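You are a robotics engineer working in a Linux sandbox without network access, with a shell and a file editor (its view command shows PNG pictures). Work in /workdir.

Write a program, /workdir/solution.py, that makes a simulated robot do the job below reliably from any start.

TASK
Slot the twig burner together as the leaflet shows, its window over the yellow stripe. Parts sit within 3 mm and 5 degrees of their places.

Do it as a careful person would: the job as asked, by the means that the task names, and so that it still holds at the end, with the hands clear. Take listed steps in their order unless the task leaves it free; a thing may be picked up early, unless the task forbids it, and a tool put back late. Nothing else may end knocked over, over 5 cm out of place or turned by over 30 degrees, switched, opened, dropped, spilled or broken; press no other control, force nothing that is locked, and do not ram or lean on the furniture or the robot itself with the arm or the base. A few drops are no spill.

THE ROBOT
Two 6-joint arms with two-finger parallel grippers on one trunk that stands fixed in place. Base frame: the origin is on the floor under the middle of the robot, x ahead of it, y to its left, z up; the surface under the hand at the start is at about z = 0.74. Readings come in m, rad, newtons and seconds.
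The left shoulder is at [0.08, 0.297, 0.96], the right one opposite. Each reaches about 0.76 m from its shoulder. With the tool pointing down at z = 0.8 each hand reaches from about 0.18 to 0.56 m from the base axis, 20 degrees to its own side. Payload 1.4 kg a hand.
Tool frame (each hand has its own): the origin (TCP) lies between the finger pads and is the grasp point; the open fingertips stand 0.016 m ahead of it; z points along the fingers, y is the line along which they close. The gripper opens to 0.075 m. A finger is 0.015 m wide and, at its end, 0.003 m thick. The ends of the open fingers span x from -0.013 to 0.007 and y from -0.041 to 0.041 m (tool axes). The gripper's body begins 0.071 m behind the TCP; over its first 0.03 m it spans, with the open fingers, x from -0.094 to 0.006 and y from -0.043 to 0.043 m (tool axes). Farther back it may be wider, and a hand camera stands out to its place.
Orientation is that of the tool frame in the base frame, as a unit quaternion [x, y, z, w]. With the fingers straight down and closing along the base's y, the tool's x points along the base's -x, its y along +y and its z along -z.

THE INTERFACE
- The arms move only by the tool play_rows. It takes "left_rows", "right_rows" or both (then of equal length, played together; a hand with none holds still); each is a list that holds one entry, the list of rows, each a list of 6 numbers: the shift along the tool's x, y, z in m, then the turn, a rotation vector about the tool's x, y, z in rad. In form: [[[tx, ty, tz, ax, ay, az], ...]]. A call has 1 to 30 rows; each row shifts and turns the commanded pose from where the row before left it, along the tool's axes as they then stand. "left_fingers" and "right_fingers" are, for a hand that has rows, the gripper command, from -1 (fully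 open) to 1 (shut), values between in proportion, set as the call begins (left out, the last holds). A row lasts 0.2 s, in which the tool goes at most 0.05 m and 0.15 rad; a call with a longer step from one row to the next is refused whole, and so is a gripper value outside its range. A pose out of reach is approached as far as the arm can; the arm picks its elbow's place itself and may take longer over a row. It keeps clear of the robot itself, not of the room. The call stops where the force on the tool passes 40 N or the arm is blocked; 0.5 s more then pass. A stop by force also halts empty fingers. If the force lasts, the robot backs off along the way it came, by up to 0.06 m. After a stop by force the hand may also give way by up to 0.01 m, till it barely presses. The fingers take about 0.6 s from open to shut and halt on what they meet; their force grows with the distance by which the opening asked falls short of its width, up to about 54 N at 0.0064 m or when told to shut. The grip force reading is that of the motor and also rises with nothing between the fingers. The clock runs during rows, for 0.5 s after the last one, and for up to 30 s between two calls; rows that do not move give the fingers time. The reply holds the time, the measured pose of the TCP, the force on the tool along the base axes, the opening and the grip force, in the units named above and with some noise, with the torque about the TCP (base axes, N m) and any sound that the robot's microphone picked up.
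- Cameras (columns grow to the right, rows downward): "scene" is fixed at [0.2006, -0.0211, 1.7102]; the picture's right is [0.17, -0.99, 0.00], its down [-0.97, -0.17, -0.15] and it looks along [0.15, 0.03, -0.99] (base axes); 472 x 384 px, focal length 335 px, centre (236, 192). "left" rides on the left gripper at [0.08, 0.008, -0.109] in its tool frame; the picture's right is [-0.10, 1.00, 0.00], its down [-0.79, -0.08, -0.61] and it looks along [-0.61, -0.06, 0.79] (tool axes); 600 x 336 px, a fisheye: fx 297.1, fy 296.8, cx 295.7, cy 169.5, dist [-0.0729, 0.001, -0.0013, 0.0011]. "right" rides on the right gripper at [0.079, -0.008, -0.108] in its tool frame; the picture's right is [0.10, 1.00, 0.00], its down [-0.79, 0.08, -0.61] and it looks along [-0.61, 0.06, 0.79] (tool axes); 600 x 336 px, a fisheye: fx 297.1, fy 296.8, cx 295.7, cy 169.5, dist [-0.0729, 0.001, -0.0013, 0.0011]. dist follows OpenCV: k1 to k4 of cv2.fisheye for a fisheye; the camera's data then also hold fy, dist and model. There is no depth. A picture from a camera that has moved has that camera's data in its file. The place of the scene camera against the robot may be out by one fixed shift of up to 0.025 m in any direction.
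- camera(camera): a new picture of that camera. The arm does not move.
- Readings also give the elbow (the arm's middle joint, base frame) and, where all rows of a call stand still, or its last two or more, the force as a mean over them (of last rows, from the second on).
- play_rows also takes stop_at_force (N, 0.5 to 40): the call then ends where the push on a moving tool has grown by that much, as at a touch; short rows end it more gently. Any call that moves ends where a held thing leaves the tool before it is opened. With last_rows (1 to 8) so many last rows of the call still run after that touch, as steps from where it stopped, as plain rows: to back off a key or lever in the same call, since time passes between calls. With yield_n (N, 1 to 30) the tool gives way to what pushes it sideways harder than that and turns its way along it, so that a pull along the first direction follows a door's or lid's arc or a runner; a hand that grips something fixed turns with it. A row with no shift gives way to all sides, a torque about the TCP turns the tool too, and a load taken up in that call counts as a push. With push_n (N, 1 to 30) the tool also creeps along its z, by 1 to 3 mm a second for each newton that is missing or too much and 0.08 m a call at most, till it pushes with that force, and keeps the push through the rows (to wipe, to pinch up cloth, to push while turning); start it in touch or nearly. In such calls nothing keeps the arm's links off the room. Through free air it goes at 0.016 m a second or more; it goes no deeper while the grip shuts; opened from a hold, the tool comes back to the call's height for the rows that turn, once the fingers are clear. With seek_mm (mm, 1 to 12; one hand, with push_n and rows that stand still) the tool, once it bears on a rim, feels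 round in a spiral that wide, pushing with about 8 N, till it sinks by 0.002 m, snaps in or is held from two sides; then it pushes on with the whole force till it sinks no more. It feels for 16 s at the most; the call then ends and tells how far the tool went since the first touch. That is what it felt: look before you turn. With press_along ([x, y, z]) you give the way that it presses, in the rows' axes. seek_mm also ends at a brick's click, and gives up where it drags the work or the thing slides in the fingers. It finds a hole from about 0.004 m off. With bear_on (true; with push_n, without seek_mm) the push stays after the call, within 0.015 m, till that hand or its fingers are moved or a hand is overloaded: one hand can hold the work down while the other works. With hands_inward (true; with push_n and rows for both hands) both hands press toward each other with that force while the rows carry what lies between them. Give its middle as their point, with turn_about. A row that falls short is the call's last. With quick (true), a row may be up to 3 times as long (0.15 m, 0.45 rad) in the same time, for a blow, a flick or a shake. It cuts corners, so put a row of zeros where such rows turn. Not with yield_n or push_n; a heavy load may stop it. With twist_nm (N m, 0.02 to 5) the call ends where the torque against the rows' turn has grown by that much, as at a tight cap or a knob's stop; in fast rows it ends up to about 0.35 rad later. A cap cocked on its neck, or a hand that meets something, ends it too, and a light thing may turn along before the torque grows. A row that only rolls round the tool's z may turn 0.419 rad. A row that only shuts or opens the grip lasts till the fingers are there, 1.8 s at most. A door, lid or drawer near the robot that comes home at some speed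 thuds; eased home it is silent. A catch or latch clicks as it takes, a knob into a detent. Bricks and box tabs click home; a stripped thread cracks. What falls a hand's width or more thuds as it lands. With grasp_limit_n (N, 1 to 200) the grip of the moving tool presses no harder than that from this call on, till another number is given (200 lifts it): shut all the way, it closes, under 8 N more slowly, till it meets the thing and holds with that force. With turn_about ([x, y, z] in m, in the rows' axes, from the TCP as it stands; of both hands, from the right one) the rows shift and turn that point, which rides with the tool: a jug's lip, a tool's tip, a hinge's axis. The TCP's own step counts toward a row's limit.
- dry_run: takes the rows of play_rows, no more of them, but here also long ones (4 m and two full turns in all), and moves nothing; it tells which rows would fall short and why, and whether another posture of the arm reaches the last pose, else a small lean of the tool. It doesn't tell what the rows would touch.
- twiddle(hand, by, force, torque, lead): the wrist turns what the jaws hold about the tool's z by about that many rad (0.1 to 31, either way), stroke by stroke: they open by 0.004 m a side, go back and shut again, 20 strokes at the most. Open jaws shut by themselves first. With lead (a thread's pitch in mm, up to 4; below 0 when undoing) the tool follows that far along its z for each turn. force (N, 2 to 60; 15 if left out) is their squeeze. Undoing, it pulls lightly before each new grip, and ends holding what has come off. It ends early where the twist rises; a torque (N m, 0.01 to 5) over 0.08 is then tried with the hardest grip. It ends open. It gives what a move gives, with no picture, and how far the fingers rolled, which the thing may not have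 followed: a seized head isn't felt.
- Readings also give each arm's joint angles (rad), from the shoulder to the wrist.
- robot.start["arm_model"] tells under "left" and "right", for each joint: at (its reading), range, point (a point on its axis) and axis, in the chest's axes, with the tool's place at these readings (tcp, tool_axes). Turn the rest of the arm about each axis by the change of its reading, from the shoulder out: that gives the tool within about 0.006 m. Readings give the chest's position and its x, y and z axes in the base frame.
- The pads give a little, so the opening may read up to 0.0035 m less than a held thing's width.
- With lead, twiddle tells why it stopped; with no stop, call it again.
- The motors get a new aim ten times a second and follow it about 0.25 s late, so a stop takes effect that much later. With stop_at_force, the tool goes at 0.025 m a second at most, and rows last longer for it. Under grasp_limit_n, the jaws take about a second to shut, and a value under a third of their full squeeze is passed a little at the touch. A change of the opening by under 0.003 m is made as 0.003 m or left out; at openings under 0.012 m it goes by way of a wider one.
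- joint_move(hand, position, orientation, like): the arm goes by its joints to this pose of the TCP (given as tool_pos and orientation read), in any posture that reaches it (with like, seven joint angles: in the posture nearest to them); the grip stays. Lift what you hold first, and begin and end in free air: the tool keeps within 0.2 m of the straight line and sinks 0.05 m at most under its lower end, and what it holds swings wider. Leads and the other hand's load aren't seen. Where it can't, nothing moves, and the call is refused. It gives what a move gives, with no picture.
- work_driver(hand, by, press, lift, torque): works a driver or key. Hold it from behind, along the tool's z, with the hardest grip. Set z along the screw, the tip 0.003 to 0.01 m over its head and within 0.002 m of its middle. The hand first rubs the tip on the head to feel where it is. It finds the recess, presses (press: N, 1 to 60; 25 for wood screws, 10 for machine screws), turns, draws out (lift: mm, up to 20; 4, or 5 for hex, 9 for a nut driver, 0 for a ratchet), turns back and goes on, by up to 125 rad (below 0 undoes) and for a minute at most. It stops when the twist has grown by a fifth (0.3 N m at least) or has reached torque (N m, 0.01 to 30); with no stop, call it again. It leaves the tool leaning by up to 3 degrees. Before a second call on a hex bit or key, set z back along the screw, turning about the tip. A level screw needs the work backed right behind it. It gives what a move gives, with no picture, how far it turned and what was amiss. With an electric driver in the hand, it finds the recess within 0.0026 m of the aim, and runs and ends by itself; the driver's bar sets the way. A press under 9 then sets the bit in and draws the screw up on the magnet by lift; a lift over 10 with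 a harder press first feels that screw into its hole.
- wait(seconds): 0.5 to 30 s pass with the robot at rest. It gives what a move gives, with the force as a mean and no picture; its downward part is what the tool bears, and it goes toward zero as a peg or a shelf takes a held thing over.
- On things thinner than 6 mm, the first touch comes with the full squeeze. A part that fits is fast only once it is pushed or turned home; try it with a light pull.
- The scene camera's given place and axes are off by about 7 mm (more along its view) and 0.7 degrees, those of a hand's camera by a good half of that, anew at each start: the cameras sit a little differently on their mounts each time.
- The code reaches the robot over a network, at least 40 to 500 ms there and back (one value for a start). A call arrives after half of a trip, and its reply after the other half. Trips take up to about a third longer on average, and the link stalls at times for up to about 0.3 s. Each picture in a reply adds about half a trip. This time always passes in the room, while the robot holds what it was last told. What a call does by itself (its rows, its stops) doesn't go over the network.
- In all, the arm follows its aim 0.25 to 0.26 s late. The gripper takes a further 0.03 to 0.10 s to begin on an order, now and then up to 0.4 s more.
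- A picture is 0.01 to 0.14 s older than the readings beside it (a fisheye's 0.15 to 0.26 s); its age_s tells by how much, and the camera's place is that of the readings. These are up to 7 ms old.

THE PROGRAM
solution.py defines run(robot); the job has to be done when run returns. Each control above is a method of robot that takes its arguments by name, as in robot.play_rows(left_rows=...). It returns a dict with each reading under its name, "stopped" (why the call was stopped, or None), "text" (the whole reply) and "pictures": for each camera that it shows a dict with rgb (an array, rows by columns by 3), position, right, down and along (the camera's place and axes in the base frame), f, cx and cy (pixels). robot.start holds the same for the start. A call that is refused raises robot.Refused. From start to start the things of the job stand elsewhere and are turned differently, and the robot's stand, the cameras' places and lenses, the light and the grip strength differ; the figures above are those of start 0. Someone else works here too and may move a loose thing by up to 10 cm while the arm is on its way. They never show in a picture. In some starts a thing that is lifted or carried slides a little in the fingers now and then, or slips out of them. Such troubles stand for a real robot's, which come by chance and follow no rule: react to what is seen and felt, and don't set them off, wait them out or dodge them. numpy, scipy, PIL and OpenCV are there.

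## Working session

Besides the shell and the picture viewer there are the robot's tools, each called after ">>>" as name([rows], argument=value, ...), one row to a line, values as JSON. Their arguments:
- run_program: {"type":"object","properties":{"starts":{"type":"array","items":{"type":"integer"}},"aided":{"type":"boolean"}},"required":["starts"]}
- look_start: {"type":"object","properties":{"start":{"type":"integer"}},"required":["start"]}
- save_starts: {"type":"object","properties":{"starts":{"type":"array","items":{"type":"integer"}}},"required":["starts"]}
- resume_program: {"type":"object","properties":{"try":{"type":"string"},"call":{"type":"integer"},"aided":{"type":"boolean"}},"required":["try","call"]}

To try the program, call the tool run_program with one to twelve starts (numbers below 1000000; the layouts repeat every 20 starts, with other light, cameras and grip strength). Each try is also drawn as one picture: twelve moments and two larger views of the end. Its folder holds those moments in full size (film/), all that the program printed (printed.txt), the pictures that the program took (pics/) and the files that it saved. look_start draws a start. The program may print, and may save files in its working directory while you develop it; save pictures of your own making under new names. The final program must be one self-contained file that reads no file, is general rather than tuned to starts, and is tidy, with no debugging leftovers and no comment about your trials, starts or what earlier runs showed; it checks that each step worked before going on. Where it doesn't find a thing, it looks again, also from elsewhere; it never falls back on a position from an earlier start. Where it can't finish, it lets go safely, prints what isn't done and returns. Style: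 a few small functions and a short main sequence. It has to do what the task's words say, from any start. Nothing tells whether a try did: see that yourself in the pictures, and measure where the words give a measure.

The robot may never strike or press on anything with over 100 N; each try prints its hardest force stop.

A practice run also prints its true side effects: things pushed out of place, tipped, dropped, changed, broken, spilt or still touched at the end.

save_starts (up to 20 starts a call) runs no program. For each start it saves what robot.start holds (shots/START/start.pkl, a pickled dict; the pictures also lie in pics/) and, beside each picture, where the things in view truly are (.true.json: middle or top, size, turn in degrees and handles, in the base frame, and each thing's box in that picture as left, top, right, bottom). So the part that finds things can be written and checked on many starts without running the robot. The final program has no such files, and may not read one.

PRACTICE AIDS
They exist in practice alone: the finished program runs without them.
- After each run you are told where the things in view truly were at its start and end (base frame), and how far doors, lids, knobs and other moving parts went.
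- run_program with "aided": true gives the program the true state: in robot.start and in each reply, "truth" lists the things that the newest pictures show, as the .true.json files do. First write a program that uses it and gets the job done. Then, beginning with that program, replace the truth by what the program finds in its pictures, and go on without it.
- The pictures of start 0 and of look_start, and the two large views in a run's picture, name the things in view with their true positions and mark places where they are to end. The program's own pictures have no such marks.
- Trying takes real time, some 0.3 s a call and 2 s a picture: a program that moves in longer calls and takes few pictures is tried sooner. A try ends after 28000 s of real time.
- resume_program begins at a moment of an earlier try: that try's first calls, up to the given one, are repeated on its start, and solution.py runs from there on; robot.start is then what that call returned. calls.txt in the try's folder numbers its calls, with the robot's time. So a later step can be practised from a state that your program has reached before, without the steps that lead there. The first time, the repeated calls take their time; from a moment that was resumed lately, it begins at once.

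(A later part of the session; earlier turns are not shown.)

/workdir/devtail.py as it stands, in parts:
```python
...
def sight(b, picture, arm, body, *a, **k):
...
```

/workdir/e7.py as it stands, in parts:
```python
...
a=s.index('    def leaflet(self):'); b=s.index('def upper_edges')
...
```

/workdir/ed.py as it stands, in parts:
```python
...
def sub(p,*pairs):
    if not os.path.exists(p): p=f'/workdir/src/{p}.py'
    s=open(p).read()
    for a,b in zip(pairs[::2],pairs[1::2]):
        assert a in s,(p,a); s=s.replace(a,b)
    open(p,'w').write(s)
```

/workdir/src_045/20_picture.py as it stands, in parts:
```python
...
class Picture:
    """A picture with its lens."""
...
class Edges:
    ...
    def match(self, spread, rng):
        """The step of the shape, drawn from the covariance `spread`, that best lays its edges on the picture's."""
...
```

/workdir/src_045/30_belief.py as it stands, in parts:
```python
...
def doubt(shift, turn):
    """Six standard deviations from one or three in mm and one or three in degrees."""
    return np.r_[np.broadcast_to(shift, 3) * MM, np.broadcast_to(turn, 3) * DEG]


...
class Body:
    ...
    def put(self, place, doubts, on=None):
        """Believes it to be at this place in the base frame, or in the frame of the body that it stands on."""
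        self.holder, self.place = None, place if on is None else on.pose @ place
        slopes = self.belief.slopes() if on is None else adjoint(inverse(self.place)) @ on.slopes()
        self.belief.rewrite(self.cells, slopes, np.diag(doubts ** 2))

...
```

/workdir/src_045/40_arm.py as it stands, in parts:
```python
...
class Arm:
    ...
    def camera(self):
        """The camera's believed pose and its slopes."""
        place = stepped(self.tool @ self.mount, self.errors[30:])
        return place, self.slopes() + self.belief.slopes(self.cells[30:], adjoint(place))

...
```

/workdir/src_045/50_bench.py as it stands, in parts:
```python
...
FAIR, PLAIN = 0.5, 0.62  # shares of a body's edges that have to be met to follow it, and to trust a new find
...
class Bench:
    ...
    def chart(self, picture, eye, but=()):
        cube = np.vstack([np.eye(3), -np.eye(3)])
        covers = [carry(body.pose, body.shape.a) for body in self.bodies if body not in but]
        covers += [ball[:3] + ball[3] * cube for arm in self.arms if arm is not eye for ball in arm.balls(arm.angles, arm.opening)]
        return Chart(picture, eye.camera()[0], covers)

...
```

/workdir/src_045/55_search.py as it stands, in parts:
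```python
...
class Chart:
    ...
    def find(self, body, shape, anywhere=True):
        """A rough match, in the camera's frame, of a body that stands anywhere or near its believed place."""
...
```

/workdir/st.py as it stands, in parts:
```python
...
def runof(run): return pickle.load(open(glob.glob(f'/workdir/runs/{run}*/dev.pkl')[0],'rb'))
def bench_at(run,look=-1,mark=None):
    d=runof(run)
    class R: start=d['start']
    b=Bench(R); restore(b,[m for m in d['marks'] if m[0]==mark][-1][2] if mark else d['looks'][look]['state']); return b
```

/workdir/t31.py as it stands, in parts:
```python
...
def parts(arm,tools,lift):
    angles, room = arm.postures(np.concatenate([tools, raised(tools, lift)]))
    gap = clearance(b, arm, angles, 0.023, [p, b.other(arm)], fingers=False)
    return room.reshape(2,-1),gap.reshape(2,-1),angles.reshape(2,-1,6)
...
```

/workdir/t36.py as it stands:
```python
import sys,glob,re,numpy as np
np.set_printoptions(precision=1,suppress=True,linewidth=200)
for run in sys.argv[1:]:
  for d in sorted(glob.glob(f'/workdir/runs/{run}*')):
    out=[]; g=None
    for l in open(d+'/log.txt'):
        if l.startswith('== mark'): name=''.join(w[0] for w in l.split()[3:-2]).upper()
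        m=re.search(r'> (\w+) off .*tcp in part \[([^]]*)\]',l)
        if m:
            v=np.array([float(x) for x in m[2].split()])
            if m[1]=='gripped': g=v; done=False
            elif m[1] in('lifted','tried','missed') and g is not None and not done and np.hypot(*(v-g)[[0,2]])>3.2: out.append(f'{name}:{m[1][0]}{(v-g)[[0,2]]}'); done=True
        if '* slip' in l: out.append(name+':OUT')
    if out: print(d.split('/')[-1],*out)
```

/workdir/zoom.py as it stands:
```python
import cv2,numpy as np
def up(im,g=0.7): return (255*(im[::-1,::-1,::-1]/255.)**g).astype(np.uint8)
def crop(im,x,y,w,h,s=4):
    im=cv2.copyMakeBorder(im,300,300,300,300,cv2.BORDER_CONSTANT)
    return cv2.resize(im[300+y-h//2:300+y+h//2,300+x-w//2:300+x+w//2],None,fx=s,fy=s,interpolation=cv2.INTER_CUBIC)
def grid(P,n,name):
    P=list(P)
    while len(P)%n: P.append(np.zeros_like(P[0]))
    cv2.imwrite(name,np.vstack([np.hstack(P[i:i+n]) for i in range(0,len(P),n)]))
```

```bash
cd /workdir && ls; ls tries 2>/dev/null | tail -15; cat lg; cat sm; cat show.py; cat st.py; cat build.py; cat src/../devtail.py 2>/dev/null
```

```text
bs.py
build.py
cal.pkl
dev.py
devtail.py
e1.py
e2.py
e3.py
e4.py
e5.py
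e6.py
e7.py
e8.py
e9.py
ed.py
exp1.py
exp2.py
exp3.py
exp4.py
exp5.py
exp6.py
exp_motion.py
fa
footfits.pkl
fs.py
geo0.py
lay.py
lay_t.py
lg
lib0.py
names.py
pics
plot.py
rect.py
res.py
res2.py
res3.py
res4.py
runs
shots
show.py
sm
solution.py
src
src_026
src_028
src_032
src_034b
src_043
src_045
st.py
start0
t1.py
t10.py
t11.py
t12.py
t13.py
t14.py
t15.py
t16.py
t17.py
t18.py
t19.py
t2.py
t20.py
t21.py
t22.py
t23.py
t24.py
t25.py
t26.py
t27.py
t28.py
t29.py
t3.py
t30.py
t31.py
t32.py
t33.py
t34.py
t35.py
t36.py
t37.py
t4.py
t5.py
t6.py
t7.py
t8.py
t9.py
view
zoom.py
#!/bin/bash
grep -v '^look' runs/$1*/log.txt | grep . | sed 's/  */ /g; s/\[ /\[/g; s/ sd \[[^]]*\] \[[^]]*\]//' | cut -c1-${2:-200}
#!/usr/bin/env python3
"""sm RUN: one summary for each try"""
import sys,glob,re
for d in sorted(glob.glob(f'/workdir/runs/{sys.argv[1]}*'),key=lambda d:int(d.split('start')[1])):
    out=[];g=''
    for l in open(d+'/log.txt'):
        if l.startswith('== mark pick'): out.append('\n  ' if len(sys.argv)>2 else ' |'); out.append(''.join(w[0] for w in l.split()[3:-2]).upper()+'@'+l.split()[-1]+' ')
        elif l.startswith('  grip '): g=re.findall(r'[-\d.]+',l); g=f'{l.split()[1][0]}{g[1]}'+(f'/{g[2]}' if g[2]!='0' else '')+(f'L{g[3]}' if g[3]!='0' and '026' not in d else '')
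        elif '> gripped' in l: out.append(g)
        elif '> missed' in l: out.append('x')
        elif l.startswith('  search') and len(out): out.append(' S:'+l.split()[1][0]+re.findall(r'-?\d\.\d+',l)[0]+' ')
        elif l.startswith('  !'):
            m=re.search(r'\(row \d+: ([^;)]*)|hand\): ([^;]*)',l); t=(m.group(1) or m.group(2))[:26] if m else l[8:70].strip()
            if t not in ''.join(out[-3:]): out.append(' !'+l.split()[1]+' '+t+' ')
        elif 'liner tops' in l: out.append(' tops'+re.sub(r'\s+',' ',l[12:]).strip())
        elif l.startswith('  *'): out.append(' '+l.strip()+' ')
        elif 'Trouble:' in l or 'Error' in l: out.append(' ## '+l.strip()[-100:])
    print(d.split('/')[-1],''.join(out))
"""show.py TRY looks... : overlays"""
import sys,glob,pickle,cv2,numpy as np
from zoom import grid
d=pickle.load(open(glob.glob(f'/workdir/runs/{sys.argv[1]}*/dev.pkl')[0],'rb')); out=[]
opt=dict(a.split('=') for a in sys.argv[2:] if '=' in a); s=float(opt.get('s',1.5)); raw='raw' in opt
for i in [int(a) for a in sys.argv[2:] if '=' not in a]:
    L=d['looks'][i]; im=(255*(L['data']['rgb'][:,:,::-1]/255.)**float(opt.get('g',.7))).astype(np.uint8); im=cv2.resize(im,None,fx=s,fy=s,interpolation=cv2.INTER_CUBIC); c=None
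    for name,r,px,al,sh in L['seen']:
        if opt.get('at','?') in name: c=px.mean(0)
        for p,a,w in zip(px,al,sh):
            if not raw: cv2.line(im,tuple(int(v) for v in ((p-.4*a+.5)*s-.5)*16),tuple(int(v) for v in ((p+.4*a+.5)*s-.5)*16),((0,255,0) if r else (0,255,255)) if w>.4 else (0,0,255),1,cv2.LINE_AA,4)
    if 'at' in opt:
        c=(300,168) if c is None else c; w,h=int(opt.get('w',800)),int(opt.get('h',640)); im=cv2.copyMakeBorder(im,h,h,w,w,0); x,y=int(c[0]*s+w/2),int(c[1]*s+h/2); im=im[y:y+h,x:x+w]
    im=np.ascontiguousarray(im[::-1,::-1]) if 'dist' in L['data'] else im; cv2.putText(im,str(i),(5,22),0,.7,(255,0,255),2); out.append(im)
grid(out,int(opt.get('n',2)),'/workdir/view/a.png')
from dev import *
_t=open('/workdir/devtail.py').read(); exec(_t[_t.index('def restore'):_t.index('def checkpoint')])
def runof(run): return pickle.load(open(glob.glob(f'/workdir/runs/{run}*/dev.pkl')[0],'rb'))
def bench_at(run,look=-1,mark=None):
    d=runof(run)
    class R: start=d['start']
    b=Bench(R); restore(b,[m for m in d['marks'] if m[0]==mark][-1][2] if mark else d['looks'][look]['state']); return b
"""build.py [final] | [resume TRY MARK script]"""
import sys,glob,pickle,base64,zlib,numpy as np
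src=''.join(open(f).read() for f in sorted(glob.glob('/workdir/src/[0-8]*.py')))
if sys.argv[1:2]!=['final']:
    extra='RESUME = None\n'
    if sys.argv[1:2]==['resume']:
        d=pickle.load(open(glob.glob(f'/workdir/runs/{sys.argv[2]}*/dev.pkl')[0],'rb'))
        want,_,k=sys.argv[3].partition('#'); name,call,state=[m for m in d['marks'] if m[0]==want][int(k or -1)]
        for p in d['start']['pictures'].values(): p['rgb']=np.zeros_like(p['rgb'])
        extra='RESUME = %r\nMARK = %r\n'%(base64.b64encode(zlib.compress(pickle.dumps(dict(start=d['start'],state=state,call=call)))).decode(),name)+open(sys.argv[4]).read()
        print('call',call)
    elif sys.argv[1:2]==['with']: extra+=open(sys.argv[2]).read()
    src+='\n'+extra+open('/workdir/devtail.py').read()
open('/workdir/solution.py','w').write(src); compile(src,'s','exec')


# ================================================================ development only
import pickle, time, traceback, base64, zlib
np.set_printoptions(precision=1, suppress=True, linewidth=220)
DEV = dict(calls=0, pics=0, looks=[], marks=[], bench=None, log=open('log.txt', 'w'), truth={})
def say(*a): print(*a, file=DEV['log'], flush=True)
def snapshot(b):
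    def keep(o): return {k: (v.copy() if isinstance(v, np.ndarray) else v) for k, v in vars(o).items() if isinstance(v, (np.ndarray, float, int, bool, str)) or v is None}
    A = [dict(keep(a), chain=keep(a.chain), reply={k: v for k, v in a.reply.items() if k not in ('pictures', 'truth', 'arm_model')}, held=a.held and a.held.name) for a in b.arms]
    B = [dict(keep(o), holder=o.holder and o.holder.side, at=None if not getattr(o, 'berth', None) else 'seat' if o.done else 'slot') for o in [b.foot] + b.combs + b.parts + [b.leaflet, b.overhead]]
    return dict(arms=A, bodies=B, cover=b.belief.cover.copy(), extra=keep(b))
def restore(b, s):
    bodies = [b.foot] + b.combs + b.parts + [b.leaflet, b.overhead]
    for a, d in zip(b.arms, s['arms']):
        d = dict(d); vars(a.chain).update(d.pop('chain')); held = d.pop('held')
        vars(a).update({k: (v.copy() if isinstance(v, np.ndarray) else v) for k, v in d.items()}); a.held = next((o for o in bodies if o.name == held), None); a.shape = hand_shape(a.opening / MM)
    for o, d in zip(bodies, s['bodies']):
        vars(o).update({k: v for k, v in d.items() if k == 'place'}); o.holder = next((a for a in b.arms if a.side == d['holder']), None)
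        if isinstance(o, Part): o.berth = getattr(o, d['at']) if d.get('at') else None if 'at' in d or d['taken'] and not d['done'] else o.seat if d['done'] else o.slot
    b.belief.cover = s['cover'].copy(); vars(b).update(s['extra'])
def checkpoint(b, name):
    DEV['marks'].append((name, DEV['calls'], snapshot(b))); say('== mark', name, 'call', DEV['calls'])
def note(tag, arm, part):
    b = DEV['bench']; e = step_of(inverse(facing(part, part.seat)) @ part.pose)
    sd = np.sqrt(np.diag(b.belief.spread(adjoint(inverse(part.pose)) @ (part.slopes() - b.foot.slopes()))))
    g = step_of(pose(part.height * Z) @ inverse(pose(part.height * Z))) if not part.holder else None
    say('  >', tag, 'off', e[:3] / MM, e[3:] / DEG, 'sd', sd[:3] / MM, sd[3:] / DEG, 'F', np.array(arm.reply.get(arm.side + '_mean force', arm.reply[arm.side + '_contact_force'])), 'w', arm.opening, 'lag', (arm.read - arm.aim)[:3, 3] / MM,
        'tcp in part', (inverse(part.pose) @ arm.tool)[:3, 3] / MM, 'call', DEV['calls'])
def detail(f):
    R = f.rim[:3, :3]; now = step_of(inverse(f.rim) @ f.part.pose @ f.corner); a = f.arm
    top = (inverse(f.rim) @ a.tool)[:3, 3] / MM
    lag = step_of(inverse(f.rim) @ a.aim @ inverse(a.read) @ f.rim)
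    return 'rot (%.1f %.1f %.1f)' % tuple(now[3:] / DEG) + ' lag (%.0f %.0f %.0f / %.1f %.1f %.1f)' % tuple(np.r_[lag[:3] / MM, lag[3:] / DEG]) + ' F (%.1f %.1f %.1f)' % tuple(R.T @ a.reply.get(a.side + '_mean force', a.reply[a.side + '_contact_force'])) + ' sg %d %d' % tuple(f.signs[:2])
class Spy:
    def __init__(s, robot): s.robot = robot; s.start = robot.start; s.Refused = robot.Refused
    def __getattr__(s, name):
        def call(**kw):
            r = getattr(s.robot, name)(**kw); DEV['calls'] += 1
            for x in r.get('truth') or []: DEV['truth'].setdefault(x['name'], {})[DEV['calls']] = DEV['truth'].get(x['name'], {}).get(DEV['calls'], []) + [x]
            if name == 'camera': DEV['pics'] += 1
            odd = [l for l in r['text'].split('\n') if not l.startswith(('left_', 'right_', 'time_s', 'chest', 'truth')) and 'joints allow' not in l]
            if name != 'camera' and (r['stopped'] or any(odd)): say('  !', DEV['calls'], name, ' '.join(odd)[:200])
            return r
        return call
_snap, _sight = Bench.snap, Bench.sight
def snap(b, arm):
    p = _snap(b, arm); DEV['looks'].append(dict(call=DEV['calls'], side=arm.side, state=snapshot(b), data=p.data, seen=[]))
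    say(''); print('look', len(DEV['looks']) - 1, arm.side[0], end=' ', file=DEV['log'])
    return p
_match, _ematch = Bench.match, Edges.match
def ematch(e, *a): _ematch(e, *a); DEV['edges'] = e
def match(b, *a, **k):
    DEV['edges'] = None; m = _match(b, *a, **k); k or DEV.setdefault('matches', []).append((m, DEV['edges'])); return m
Bench.match, Edges.match = match, ematch
def sight(b, picture, arm, body, *a, **k):
    DEV['matches'] = []; before = inverse(arm.camera()[0]) @ (arm.tool if body is arm else body.pose)
    r = _sight(b, picture, arm, body, *a, **k); m, e = DEV['matches'][0]; tag = ''
    if len(DEV['matches']) > 1:
        w = DEV['matches'][1][0]
        if w.count > 25 and w.quality > max(m.quality + 0.1, 0.6): tag = f' SLID{m.quality:.2f}'; m, e = DEV['matches'][1]
    d = step_of(inverse(before) @ inverse(arm.camera()[0]) @ (arm.tool if body is arm else body.pose))
    name = getattr(body, 'name', 'fingers')
    if m.count:
        print(f"| {name} {'ok' if r else 'NO'} n{m.count} q{m.quality:.2f} d{np.linalg.norm(d[:3]) / MM:.1f}/{np.linalg.norm(d[3:]) / DEG:.1f}{tag}", end=' ', file=DEV['log'])
        if DEV['looks']: DEV['looks'][-1]['seen'].append((name, r, e.pixel + e.across * (e.slope @ e.step)[:, None], e.along, e.met))
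    return r
Bench.snap, Bench.sight = snap, sight
_say = say
def say(*a): _say('\n' + a[0], *a[1:]) if a[0] and DEV.get('open') else _say(*a); DEV['open'] = not a[0]
_init = Bench.__init__
def init(b, robot):
    if RESUME:
        s = pickle.loads(zlib.decompress(base64.b64decode(RESUME))); robot.start = s['start']; DEV['calls'] = s['call']
    _init(b, robot); DEV['bench'] = b
    if RESUME: restore(b, s['state'])
Bench.__init__ = init
_run = run
def run(robot):
    spy = Spy(robot); t = time.process_time()
    try: (RESUME_RUN if RESUME else _run)(spy)
    except Exception: say('\n'.join(l for l in traceback.format_exc().split('\n') if 'File' in l or 'Error' in l or 'Trouble:' in l)); print(traceback.format_exc().split('\n')[-2])
    start = {k: v for k, v in spy.start.items() if k != 'truth'}
    pickle.dump(dict(start=start, looks=DEV['looks'], marks=DEV['marks'], truth=DEV['truth']), open('dev.pkl', 'wb'))
    print('calls', DEV['calls'], 'pics', DEV['pics'], 'cpu', round(time.process_time() - t))
```

```bash
cd /workdir && cat runs/045_start141/log.txt | sed 's/  */ /g; s/\[ /\[/g' | cut -c1-220 | grep . | head -130
```

```text
| fingers ok n110 q0.76 d5.7/0.2 | fingers ok n110 q0.75 d5.9/0.4 
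look 0 s 
look 1 s 
 search scene foot plate 0.66 [367.5 142.5 -0. ]
look 2 l 
 bearing left foot plate 0.61 0.76 343
| foot plate ok n277 q0.80 d0.2/0.2 
look 3 r 
 bearing right foot plate 0.65 0.66 344
| foot plate ok n282 q0.75 d0.3/0.6 
look 4 s 
 search scene fire grate 0.59 [237.5 157.5 50. ]
 search scene bar comb 0.56 [500. -10. 5.]
 search scene liner comb 0.4 [425. 267.5 10. ]
 search scene flue top 0.48 [302.5 -55. 25. ]
 search scene plate comb 0.21 [262.5 320. 5. ]
look 5 l 
 bearing left fire grate 0.59 0.64 238
| fire grate ok n278 q0.67 d0.1/0.1 
look 6 r 
 bearing right bar comb 0.65 0.38 207
look 7 l 
 bearing left liner comb 0.35 0.44 277
look 8 r 
 bearing right flue top 0.56 0.63 319
| flue top ok n359 q0.63 d0.1/0.1 
look 9 l 
 search left bar comb 0.42 [537.5 -322.5 -55. ]
 search left plate comb 0.34 [422.5 307.5 20. ]
 search left liner comb 0.28 [415. -432.5 -10. ]
look 10 r 
 bearing right bar comb 0.31 0.27 207
look 11 l 
 bearing left plate comb 0.54 0.63 710
| plate comb ok n195 q0.72 d0.7/0.1 
look 12 r 
 bearing right liner comb 0.07 0.21 253
look 13 r 
 search right bar comb 0.48 [475. -25. 10.]
 search right liner comb 0.22 [230. 315. 20.]
look 14 r 
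 bearing right bar comb 0.48 0.38 211
look 15 l 
 search left bar comb 0.65 [250. 325. 20.]
 search left liner comb 0.28 [397.5 -382.5 0. ]
look 16 l 
 bearing left bar comb 0.6 0.74 209
| bar comb ok n88 q0.73 d0.2/0.0 
look 17 r 
 bearing right liner comb 0.11 0.21 270
look 18 r 
 search right liner comb 0.23 [380. -335. -0.]
look 19 l 
 search left liner comb 0.47 [497.5 -15. 5. ]
look 20 r 
 bearing right liner comb 0.62 0.76 257
| liner comb ok n116 q0.68 d0.6/0.1 
look 21 l | foot plate ok n272 q0.78 d1.5/0.2 | fingers ok n110 q0.81 d0.0/0.0 | liner comb ok n73 q0.69 d5.5/0.0 | plate comb ok n190 q0.72 d2.3/0.2 | bar comb ok n17 q0.80 d3.4/0.1 | flue top ok n337 q0.63 d3.4/0.3 | l
look 22 r | foot plate ok n293 q0.72 d8.0/0.8 | fingers ok n110 q0.67 d0.0/0.0 | liner comb ok n105 q0.71 d0.6/0.1 | plate comb ok n138 q0.70 d0.3/0.1 | bar comb ok n39 q0.77 d0.3/0.1 | flue top ok n321 q0.68 d1.4/0.1 | 
== mark pick fire grate call 60
 grip left (0, -10, 0, 0, 0.1, 0.0)
look 23 l | foot plate ok n260 q0.84 d2.8/0.3 | fire grate NO n236 q0.23 d0.0/0.0 
look 24 l | foot plate ok n258 q0.84 d0.4/0.0 | fire grate NO n222 q0.24 d0.0/0.0 
look 25 s 
 search scene fire grate 0.51 [217.5 75. 50. ]
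look 26 l 
 bearing left fire grate 0.55 0.56 243
| fire grate NO n278 q0.61 d0.0/0.0 
look 27 l 
 search left fire grate 0.22 [232.5 87.5 50. ]
look 28 r 
 search right fire grate 0.33 [232.5 92.5 50. ]
look 29 l 
 bearing left fire grate 0.54 0.61 243
| fire grate NO n278 q0.61 d0.0/0.0 
look 30 l 
 search left fire grate 0.44 [227.5 85. 50. ]
look 31 l 
 bearing left fire grate 0.51 0.62 243
| fire grate NO n279 q0.61 d0.0/0.0 
look 32 r 
 search right fire grate 0.55 [217.5 70. 50. ]
look 33 l 
 bearing left fire grate 0.52 0.58 243
| fire grate NO n278 q0.62 d0.0/0.0 
look 34 l 
 search left fire grate 0.18 [465. -255. 40.]
look 35 r 
 search right fire grate 0.23 [782.5 -322.5 -10. ]
look 36 l 
 search left fire grate 0.52 [222.5 82.5 50. ]
look 37 l 
 bearing left fire grate 0.56 0.58 243
| fire grate NO n279 q0.61 d0.0/0.0 
look 38 r 
 search right fire grate 0.57 [215. 67.5 50. ]
look 39 l 
 bearing left fire grate 0.54 0.62 242
| fire grate NO n277 q0.61 d0.0/0.0 * setback the fire grate is not to be found
look 40 l | foot plate ok n244 q0.77 d2.6/0.5 
look 41 r | foot plate ok n267 q0.78 d3.0/0.4 
== mark pick fire grate call 111
 grip left (0, -10, 0, 0, 0.2, 0.0)
look 42 l | foot plate ok n217 q0.81 d0.8/0.1 | fire grate NO n245 q0.20 d0.0/0.0 
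look 43 l | foot plate ok n254 q0.84 d0.4/0.1 | fire grate NO n230 q0.27 d0.0/0.0 
look 44 s 
 search scene fire grate 0.51 [217.5 72.5 50. ]
look 45 l 
 bearing left fire grate 0.57 0.57 243
| fire grate NO n277 q0.62 d0.0/0.0 
look 46 l 
 search left fire grate 0.2 [462.5 207.5 -80. ]
look 47 r 
 search right fire grate 0.45 [215. 72.5 50. ]
look 48 l 
 bearing left fire grate 0.54 0.6 242
| fire grate NO n279 q0.60 d0.0/0.0 
look 49 l 
 search left fire grate 0.56 [222.5 82.5 50. ]
look 50 l 
 bearing left fire grate 0.54 0.61 243
| fire grate NO n279 q0.61 d0.0/0.0 
look 51 r 
 search right fire grate 0.55 [215. 70. 50.]
look 52 l 
 bearing left fire grate 0.57 0.57 242
| fire grate NO n278 q0.61 d0.0/0.0 
look 53 l 
 search left fire grate 0.18 [467.5 -257.5 40. ]
 ! 142 play_rows right hand out of reach, approached as far as the arm can: row 9 (row 9: joint 4 at its end (1 is at the shoulder); short by 0.036 m and 0.035 rad)
```

```bash
cd /workdir && python3 show.py 045_start141 26 29 6 7 s=1.5 n=2 && grep -h -A1 bearing runs/04[45]*/log.txt | grep -v '^--' | awk '/bearing/{printf "\n%s ", $0; next} /^\|/{printf "%s", $0}' | sed 's/  */ /g' | sort -k3,4 | awk '{k=$3" "$4; if ($0 ~ /\|/) {split($0,a,"q"); q[k]=q[k]" "$6"/"substr(a[2],1,4)} else f[k]=f[k]" "$6} END{for(k in q) print k, "ACC", q[k], "\n   REJ", f[k]}'
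```

```text
foot plate ACC  0.76/0.83 0.77/0.81 0.72/0.82 0.77/0.85 0.78/0.84 0.75/0.82 0.76/0.80 0.78/0.84 0.75/0.81 0.77/0.82 0.72/0.80 0.77/0.82 0.78/0.84 0.79/0.82 0.76/0.84 0.77/0.84 0.74/0.83 0.75/0.84 0.75/0.85 0.77/0.84 0.66/0.75 0.75/0.85 0.68/0.77 0.76/0.81 
   REJ 
liner comb ACC  0.5/0.51 0.8/0.71 0.78/0.73 0.77/0.70 0.78/0.70 0.79/0.73 0.76/0.65 0.79/0.74 0.8/0.71 0.77/0.68 0.79/0.74 0.81/0.78 0.76/0.68 
   REJ  0.36 0.42 0.44 0.46 0.21 0.21
flue top ACC  0.72/0.72 0.74/0.75 0.72/0.72 0.74/0.74 0.67/0.70 0.76/0.77 0.63/0.63 0.75/0.75 0.68/0.68 0.71/0.71 0.7/0.71 0.69/0.70 
   REJ 
fire grate ACC  0.62/0.61 0.58/0.62 0.59/0.58 0.6/0.60 0.62/0.61 0.6/0.60 0.61/0.61 0.61/0.61 0.61/0.61 0.62/0.61 0.56/0.61 0.6/0.60 0.62/0.62 0.63/0.61 0.58/0.61 0.62/0.60 0.62/0.61 0.63/0.62 0.57/0.61 0.57/0.62 0.64/0.67 0.71/0.74 0.65/0.67 0.7/0.69 0.72/0.72 0.68/0.72 0.72/0.74 0.67/0.67 0.7/0.73 0.76/0.75 0.74/0.73 0.7/0.72 0.75/0.73 0.71/0.71 
   REJ 
bar comb ACC  0.77/0.73 0.74/0.73 0.72/0.73 0.74/0.77 0.75/0.80 0.76/0.79 0.73/0.77 0.74/0.76 0.76/0.79 0.72/0.80 0.72/0.78 0.75/0.79 
   REJ  0.42 0.39 0.27 0.4 0.4 0.39 0.38 0.38 0.41 0.38
plate comb ACC  0.64/0.74 0.67/0.80 0.63/0.72 0.69/0.75 0.69/0.79 0.69/0.77 0.63/0.78 0.66/0.75 0.69/0.81 0.66/0.80 0.71/0.79 0.64/0.77 
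   REJ 
```

View /workdir/view/a.png

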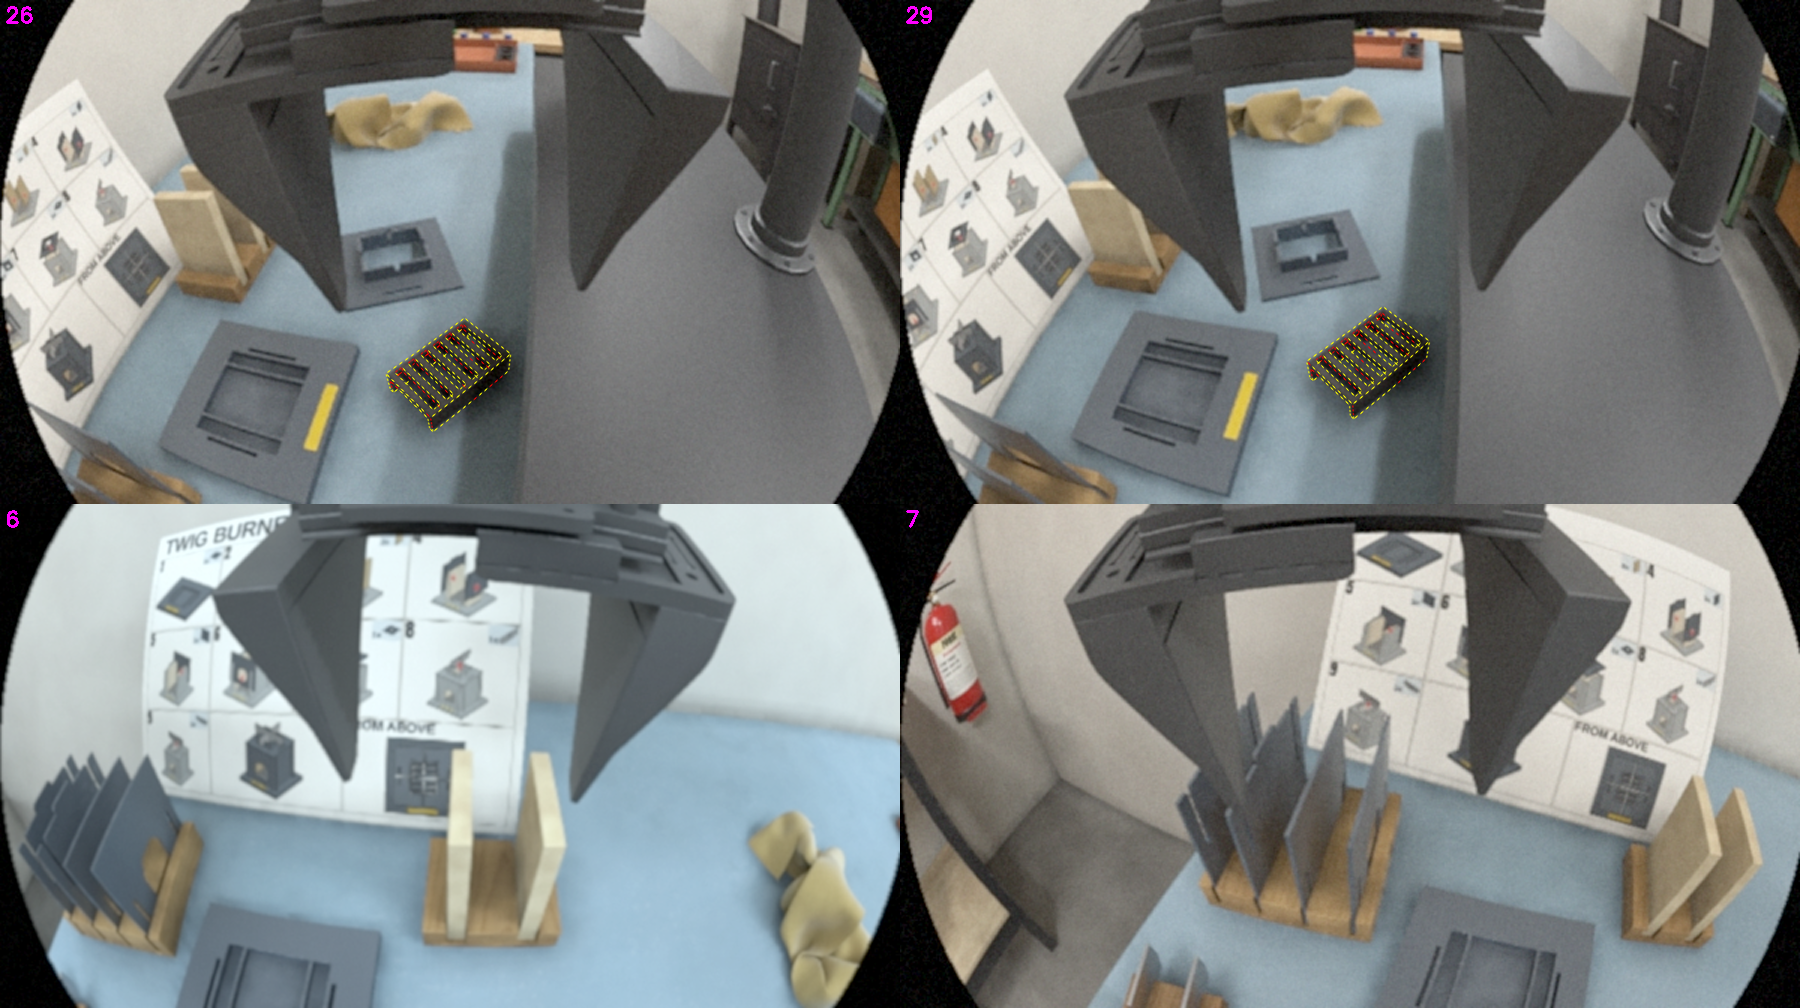

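```bash
cd /workdir && cat dev.py | head -20; cat > t38.py <<'E'
"""false finds: hide the true thing, search anywhere in hand pictures, match"""
import sys,glob
from st import *
res={}
for d in sorted(glob.glob('runs/045*'))[int(sys.argv[1])::2]:
    run=d.split('/')[1]; D=runof(run)
    first=[m for m in D['marks'] if m[0].startswith('pick')][0]
    for i,L in enumerate(D['looks']):
        if L['call']>first[1] or L['side']=='scene' or i<4: continue
        for k in (0,7):
            b=bench_at(run,look=i)
            full=bench_at(run,mark='pick fire grate') if 0 else None
            s=first[2]
            bodies=[b.foot]+b.combs+b.parts+[b.leaflet,b.overhead]
            thing=b.parts[k]
            true=[x for o,x in zip(bodies,s['bodies']) if o is thing][0]['place']
            arm=[a for a in b.arms if a.side==L['side']][0]; pic=Picture(L['data'])
            for o in b.combs+b.parts: o.place=None
            thing.put(true,doubt(1,1))
            rough=b.chart(pic,arm).find(thing,thing.shape)
            at=arm.camera()[0]@rough.place
            thing.put(at,doubt((12,12,.2),(.1,.1,8)))
            m=b.match(pic,arm,thing,whole=True,rough=rough)
            if m.count>60: res.setdefault(thing.name,[]).append((round(m.quality,2),round(float(rough.quality),2),m.count,run[9:],i))
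for k,v in res.items(): print(k,len(v),sorted(v)[::-1][:8])
E
export OMP_NUM_THREADS=1 OPENBLAS_NUM_THREADS=1; time (python3 t38.py 0 & python3 t38.py 1; wait)
```

```text
import pickle,sys,glob,os,time,json
def load(*names):
    for n in names: exec(compile(open(f'/workdir/src/{n}.py').read(),n,'exec'),globals())
load(*[os.path.basename(f)[:-3] for f in sorted(glob.glob('/workdir/src/[0-8]*.py'))])
from zoom import *
np.set_printoptions(linewidth=200,precision=2,suppress=True)
def pic_of(r): return Picture(list(r['pictures'].values())[0])
def draw(pic,items,s=3,box=None,g=0.7,flip=True):
    """items: list of (Edges,color)"""
    im=(255*(pic.rgb[:,:,::-1]/255.)**g).astype(np.uint8)
    im=cv2.resize(im,None,fx=s,fy=s,interpolation=cv2.INTER_CUBIC)
    for e,col in items:
        for k,(p,a) in enumerate(zip(e.pixel,e.along)):
            c=col if not hasattr(e,'met') or e.met[k]>0.4 else (0,0,255)
            A=((p-0.4*a+0.5)*s-0.5)*16;B=((p+0.4*a+0.5)*s-0.5)*16
            cv2.line(im,tuple(int(v) for v in A),tuple(int(v) for v in B),c,1,cv2.LINE_AA,4)
    if box is not None:
        x,y,w,h=box; im=cv2.copyMakeBorder(im,300*s,300*s,300*s,300*s,0); x=int(x-w/2+300)*s;y=int(y-h/2+300)*s
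        im=im[y:y+h*s,x:x+w*s]
    return np.ascontiguousarray(im[::-1,::-1]) if flip and 'dist' in pic.data else im
fire grate 53 [(np.float64(0.77), 0.37, 232, '144', 9), (np.float64(0.63), 0.3, 214, '124', 8), (np.float64(0.54), 0.29, 86, '138', 7), (np.float64(0.52), 0.22, 125, '135', 5), (np.float64(0.51), 0.24, 96, '124', 10), (np.float64(0.51), 0.23, 86, '124', 12), (np.float64(0.5), 0.28, 84, '142', 11), (np.float64(0.49), 0.3, 228, '135', 17)]
flue top 56 [(np.float64(0.65), 0.21, 304, '124', 6), (np.float64(0.55), 0.27, 254, '135', 8), (np.float64(0.54), 0.26, 150, '140', 5), (np.float64(0.52), 0.39, 311, '144', 9), (np.float64(0.52), 0.24, 176, '135', 17), (np.float64(0.51), 0.24, 252, '135', 5), (np.float64(0.5), 0.19, 174, '138', 6), (np.float64(0.49), 0.38, 283, '124', 8)]
fire grate 61 [(np.float64(0.49), 0.29, 215, '139', 6), (np.float64(0.48), 0.3, 225, '134', 14), (np.float64(0.47), 0.32, 216, '145', 7), (np.float64(0.47), 0.31, 232, '145', 10), (np.float64(0.47), 0.29, 128, '134', 5), (np.float64(0.46), 0.31, 222, '145', 11), (np.float64(0.46), 0.28, 224, '139', 11), (np.float64(0.46), 0.25, 75, '145', 5)]
flue top 62 [(np.float64(0.67), 0.22, 118, '137', 9), (np.float64(0.61), 0.22, 119, '134', 13), (np.float64(0.6), 0.24, 120, '134', 18), (np.float64(0.6), 0.24, 120, '134', 5), (np.float64(0.58), 0.22, 141, '143', 5), (np.float64(0.5), 0.38, 137, '137', 7), (np.float64(0.5), 0.19, 143, '134', 12), (np.float64(0.49), 0.23, 176, '139', 11)]
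real	2m3.694s
user	3m48.166s
sys	0m4.797s
```

```bash
cd /workdir && cat > /tmp/e.py <<'E'
from ed import sub
sub('50_bench', "FAIR, PLAIN = 0.5, 0.62  # shares of a body's edges that have to be met to follow it, and to trust a new find\n", "")
sub('50_bench', "self.sight(picture, arm, thing, PLAIN)", "self.sight(picture, arm, thing, new=True)")
sub('50_bench', "def sight(self, picture, arm, body, least=FAIR):", "def sight(self, picture, arm, body, new=False):")
sub('50_bench', """        return self.accept(match, arm, body, least)

    def accept(self, match, arm, body, least=FAIR):
        if match.count < 12 or match.quality < least:
""", """        return self.accept(match, arm, body, new)

    def accept(self, match, arm, body, new=False):
        \"\"\"Half of a body's edges have to be met, and for a new find more than chance could add to that.\"\"\"
        if match.count < 12 or match.quality < 0.5 + new * 0.9 / np.sqrt(match.count):
""")
sub('70_job', "bench.accept(matches[best], arm, part, PLAIN)", "bench.accept(matches[best], arm, part, new=True)")
sub('70_job', "bench.sight(picture, arm, part, PLAIN)", "bench.sight(picture, arm, part, new=True)")
E
cat ed.py; PYTHONPATH=. python3 /tmp/e.py; grep -n "PLAIN\|FAIR" src/*.py devtail.py; grep -h -B3 -A12 '\* slip' runs/043_start125/log.txt runs/034_start117/log.txt | sed 's/  */ /g; s/\[ /\[/g' | cut -c1-230 | grep . | head -70; grep -l 'has fallen' runs/*/log.txt runs/*/printed.txt
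```

```text
import os
def sub(p,*pairs):
    if not os.path.exists(p): p=f'/workdir/src/{p}.py'
    s=open(p).read()
    for a,b in zip(pairs[::2],pairs[1::2]):
        assert a in s,(p,a); s=s.replace(a,b)
    open(p,'w').write(s)
look 8 l | foot plate ok n233 q0.83 d0.8/0.1 | fire grate ok n236 q0.75 d0.2/0.0 
 > gripped off [-147.7 38.6 -4.1] [0. -0.1 67.7] sd [0.3 0.2 0.3] [0.1 0.1 0.2] F [0.1 0.1 -0. ] w 0.0516 lag [-0.1 -0.5 -0. ] tcp in part [1.1 0.3 27.1] call 27
 ! 28 play_rows stopped in row 4 (left hand): the held thing left the tool; the commanded pose is now the measured one
 * slip fire grate [265.8 117.9 769.3]
== mark slip fire grate call 31
look 9 s 
 search scene fire grate 0.49 [265. 122.5 70. ]
 grip left (180, 15, 0, 0, 0.0, 0.0)
look 10 l | foot plate ok n289 q0.84 d0.9/0.1 | fire grate ok n260 q0.76 d2.5/0.7 
 grip left (180, 20, 0, 0, 0.0, 0.0)
look 11 l | foot plate ok n223 q0.84 d2.0/0.3 | fire grate ok n254 q0.74 d0.4/0.1 
look 12 l | foot plate ok n234 q0.84 d1.1/0.1 | fire grate ok n236 q0.74 d0.1/0.0 
look 13 l | foot plate ok n235 q0.84 d0.2/0.0 | fire grate ok n216 q0.78 d0.1/0.0 
--
look 44 r | foot plate ok n31 q0.85 d0.2/0.0 | right liner NO n61 q0.48 d0.0/0.0 
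 > lifted off [81.4 -147. 37.5] [-0.1 0.4 -14.6] sd [3.4 0.8 1.8] [0.3 1.6 0.4] F [-0.4 -0.3 -2.3] w 0.0122 lag [-4.2 -3.5 -14.9] tcp in part [-1.6 -0. 104.8] call 177
 ! 178 play_rows stopped in row 8 (right hand): the held thing left the tool; the commanded pose is now the measured one
 * slip right liner [434.4 4.4 780. ]
== mark slip right liner call 181
look 45 l | foot plate ok n146 q0.81 d0.7/0.5 
 guesses [34. 32. 29.6] 81 0.34029112280625834 [416.6 42.1 754.5 8.2 1.2 1.3]
look 46 l | liner comb NO n161 q0.23 d0.0/0.0 
 guesses [29. 25.9 22.6 12.1 10.1 9.6] 80 0.2904921671794562 [549.6 -53.2 746.3 1.4 -1.3 -10.8]
look 47 l | foot plate ok n132 q0.78 d0.7/0.3 
 guesses [84. 83.9 83.9 83.9 83.9 83.9 83.9 83.8 83.8 83.8] 88 0.836001984099751 [430.5 30.7 762. 88.6 -3. 12.5]
look 48 l | right liner ok n66 q0.79 d5.4/0.6 
--
look 21 r | left liner ok n55 q0.85 d2.4/0.9 
 > lifted off [123.2 -181. 34.9] [-0.6 -0.4 -16. ] sd [1.7 1.3 1.1] [0.2 0.5 0.3] F [0.8 -0.5 -2.6] w 0.0127 lag [-6.9 -1. -16.4] tcp in part [-2.5 0.1 107.3] call 75
 ! 76 play_rows stopped in row 5 (right hand): the held thing left the tool; the commanded pose is now the measured one
 * slip left liner [504.7 -21.3 810.9]
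== mark slip left liner call 76
look 22 r | foot plate ok n180 q0.74 d0.6/0.0 | left liner NO n58 q0.36 d0.0/0.0 
look 23 r | liner comb ok n121 q0.80 d0.1/0.4 | left liner NO n75 q0.31 d0.0/0.0 
 * setback the left liner has fallen
look 24 l | foot plate ok n211 q0.72 d1.1/0.1 | fire grate ok n250 q0.64 d0.8/0.4 
look 25 r | foot plate ok n177 q0.74 d0.7/0.2 | fire grate ok n243 q0.68 d0.4/0.1 
 > inspected off [0.4 0.7 -0.2] [0.3 -0. -0. ] sd [0.2 0.3 0.2] [0.3 0.3 0.3] F [1.2 0. 0.7] w 0.075 lag [3.2 2. -0.3] tcp in part [-134. -434.5 258.4] call 90
== mark pick left liner call 90
 grip right (0, 25, 0, 0, 0.0, 0.0)
runs/028_start73/log.txt
runs/032_start85/log.txt
runs/034_start117/log.txt
runs/037_start101/log.txt
runs/037_start133/log.txt
runs/039_start101/log.txt
runs/040_start101/log.txt
runs/043_start124/log.txt
runs/043_start132/log.txt
runs/028_start73/printed.txt
runs/032_start85/printed.txt
runs/034_start117/printed.txt
runs/037_start101/printed.txt
runs/037_start133/printed.txt
runs/039_start101/printed.txt
runs/040_start101/printed.txt
runs/043_start124/printed.txt
runs/043_start132/printed.txt
```

```bash
cd /workdir && python3 t36.py 0 2>/dev/null | tail -40; for r in 028_start73 032_start85 034_start117 037_start101 037_start133 043_start125; do echo "== $r"; grep -B1 -A0 '\* slip\|held thing' runs/$r/log.txt | grep -v '^look' | sed 's/  */ /g; s/\[ /\[/g' | cut -c1-200 | grep . | head -6; ls runs/$r; done 2>&1 | head -120
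```

```text
== 028_start73
 > gripped off [50.2 281.8 1. ] [-0. -0.1 -2.2] sd [1.1 0.6 0.5] [0.2 0.2 0.2] F [-1.1 0. -0.1] w 0.0024 lag [-1.1 0.7 -1.8] tcp in part [-2.4 -0.3 131.8] call 159
 ! 160 play_rows stopped in row 5 (left hand): the held thing left the tool; the commanded pose is now the measured one
 * slip right side plate [524.5 350.7 782.7]
calls.txt
dev.pkl
film
film.png
log.txt
pics
printed.txt
solution.py
== 032_start85
 > gripped off [126.6 -118.7 -5.9] [0.1 -0.2 -85.7] sd [0.8 0.3 0.4] [0.2 0.2 0.3] F [0.1 0. 0. ] w 0.0028 lag [-1.4 0.7 -0.1] tcp in part [-1.8 -0.5 109.6] call 327
 ! 328 play_rows stopped in row 5 (left hand): the held thing left the tool; the commanded pose is now the measured one
 * slip window plate [481.2 207.7 788.8]
calls.txt
dev.pkl
film
film.png
log.txt
pics
printed.txt
solution.py
== 034_start117
 > lifted off [123.2 -181. 34.9] [-0.6 -0.4 -16. ] sd [1.7 1.3 1.1] [0.2 0.5 0.3] F [0.8 -0.5 -2.6] w 0.0127 lag [-6.9 -1. -16.4] tcp in part [-2.5 0.1 107.3] call 75
 ! 76 play_rows stopped in row 5 (right hand): the held thing left the tool; the commanded pose is now the measured one
 * slip left liner [504.7 -21.3 810.9]
calls.txt
dev.pkl
film
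film.png
log.txt
pics
printed.txt
solution.py
== 037_start101
 > gripped off [68.5 144. 1.2] [-0. -0. 9.] sd [0.9 0.5 0.4] [0.2 0.2 0.2] F [-0.8 0.1 -0.1] w 0.0027 lag [-1.9 -2. -0.5] tcp in part [-1.3 0.4 131.5] call 217
 ! 218 play_rows stopped in row 4 (left hand): the held thing left the tool; the commanded pose is now the measured one
 * slip left side plate [436.4 321.1 788.2]
--
 ! 245 play_rows stopped in row 2 (left hand): the held thing left the tool; the commanded pose is now the measured one
 * slip left side plate [374.9 176.5 761.4]
calls.txt
dev.pkl
film
film.png
log.txt
pics
printed.txt
solution.py
== 037_start133
 > gripped off [-162.1 -1.3 -6. ] [0.1 0. 87.7] sd [1.8 0.5 0.4] [0.2 0.2 0.3] F [0.1 -0.2 -0.2] w 0.0029 lag [-1.2 -1.8 -0.6] tcp in part [-15.2 0.6 107. ] call 279
 ! 280 play_rows stopped in row 5 (left hand): the held thing left the tool; the commanded pose is now the measured one
 * slip plain plate [519.8 280.7 786.5]
calls.txt
dev.pkl
film
film.png
log.txt
pics
printed.txt
solution.py
== 043_start125
 > gripped off [-147.7 38.6 -4.1] [0. -0.1 67.7] sd [0.3 0.2 0.3] [0.1 0.1 0.2] F [0.1 0.1 -0. ] w 0.0516 lag [-0.1 -0.5 -0. ] tcp in part [1.1 0.3 27.1] call 27
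 ! 28 play_rows stopped in row 4 (left hand): the held thing left the tool; the commanded pose is now the measured one
 * slip fire grate [265.8 117.9 769.3]
--
 > lifted off [81.4 -147. 37.5] [-0.1 0.4 -14.6] sd [3.4 0.8 1.8] [0.3 1.6 0.4] F [-0.4 -0.3 -2.3] w 0.0122 lag [-4.2 -3.5 -14.9] tcp in part [-1.6 -0. 104.8] call 177
 ! 178 play_rows stopped in row 8 (right hand): the held thing left the tool; the commanded pose is now the measured one
calls.txt
dev.pkl
film
film.png
log.txt
pics
printed.txt
solution.py
```

```bash
cd /workdir && cat t36.py; for r in 026 028 032 034 037 043 045; do python3 t36.py $r 2>&1 | cut -c1-200; done | head -80
```

```text
import sys,glob,re,numpy as np
np.set_printoptions(precision=1,suppress=True,linewidth=200)
for run in sys.argv[1:]:
  for d in sorted(glob.glob(f'/workdir/runs/{run}*')):
    out=[]; g=None
    for l in open(d+'/log.txt'):
        if l.startswith('== mark'): name=''.join(w[0] for w in l.split()[3:-2]).upper()
        m=re.search(r'> (\w+) off .*tcp in part \[([^]]*)\]',l)
        if m:
            v=np.array([float(x) for x in m[2].split()])
            if m[1]=='gripped': g=v; done=False
            elif m[1] in('lifted','tried','missed') and g is not None and not done and np.hypot(*(v-g)[[0,2]])>3.2: out.append(f'{name}:{m[1][0]}{(v-g)[[0,2]]}'); done=True
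        if '* slip' in l: out.append(name+':OUT')
    if out: print(d.split('/')[-1],*out)
026_start42 RL:t[1.7 3. ] PP:t[0.9 3.3] WP:t[0.1 3.4]
026_start49 WP:m[1.5 4.3]
026_start53 PP:t[0.9 3.1]
028_start70 FT:t[0.7 4.7]
028_start73 RSP:OUT
032_start82 FT:t[0.8 6.1]
032_start85 PP:t[0.9 3.9] WP:OUT
032_start95 WP:t[2.2 6.7]
034_start117 LL:OUT
034_start118 RL:m[-1.5 -4.2]
037_start101 FG:t[0.7 4.6] LSP:OUT LSP:OUT
037_start105 RSP:t[0.5 4. ]
037_start114 LSP:t[0.6 6.9] PP:t[0.  7.1] WP:t[-0.3  3.4]
037_start133 PP:OUT PP:t[18.1  0. ]
037_start136 LL:t[2.2 4.5] PP:t[-2.6  4.1] UPB:OUT UPB:t[ 7.1 -0.7]
043_start125 FG:OUT RL:OUT
043_start126 PP:OUT
043_start128 RL:m[ 3.3 11.9]
043_start129 RSP:OUT
043_start132 PP:m[-2.2 -6.4] WP:m[-1.3 -3.4]
045_start124 FG:OUT FG:OUT RSP:t[1.7 7.2]
045_start134 FG:l[13.   0.6]
045_start144 LL:t[1.2 3.4]
045_start145 WP:t[0.1 3.7]
```

```bash
cd /workdir && python3 build.py
```

```text
(no output)
```

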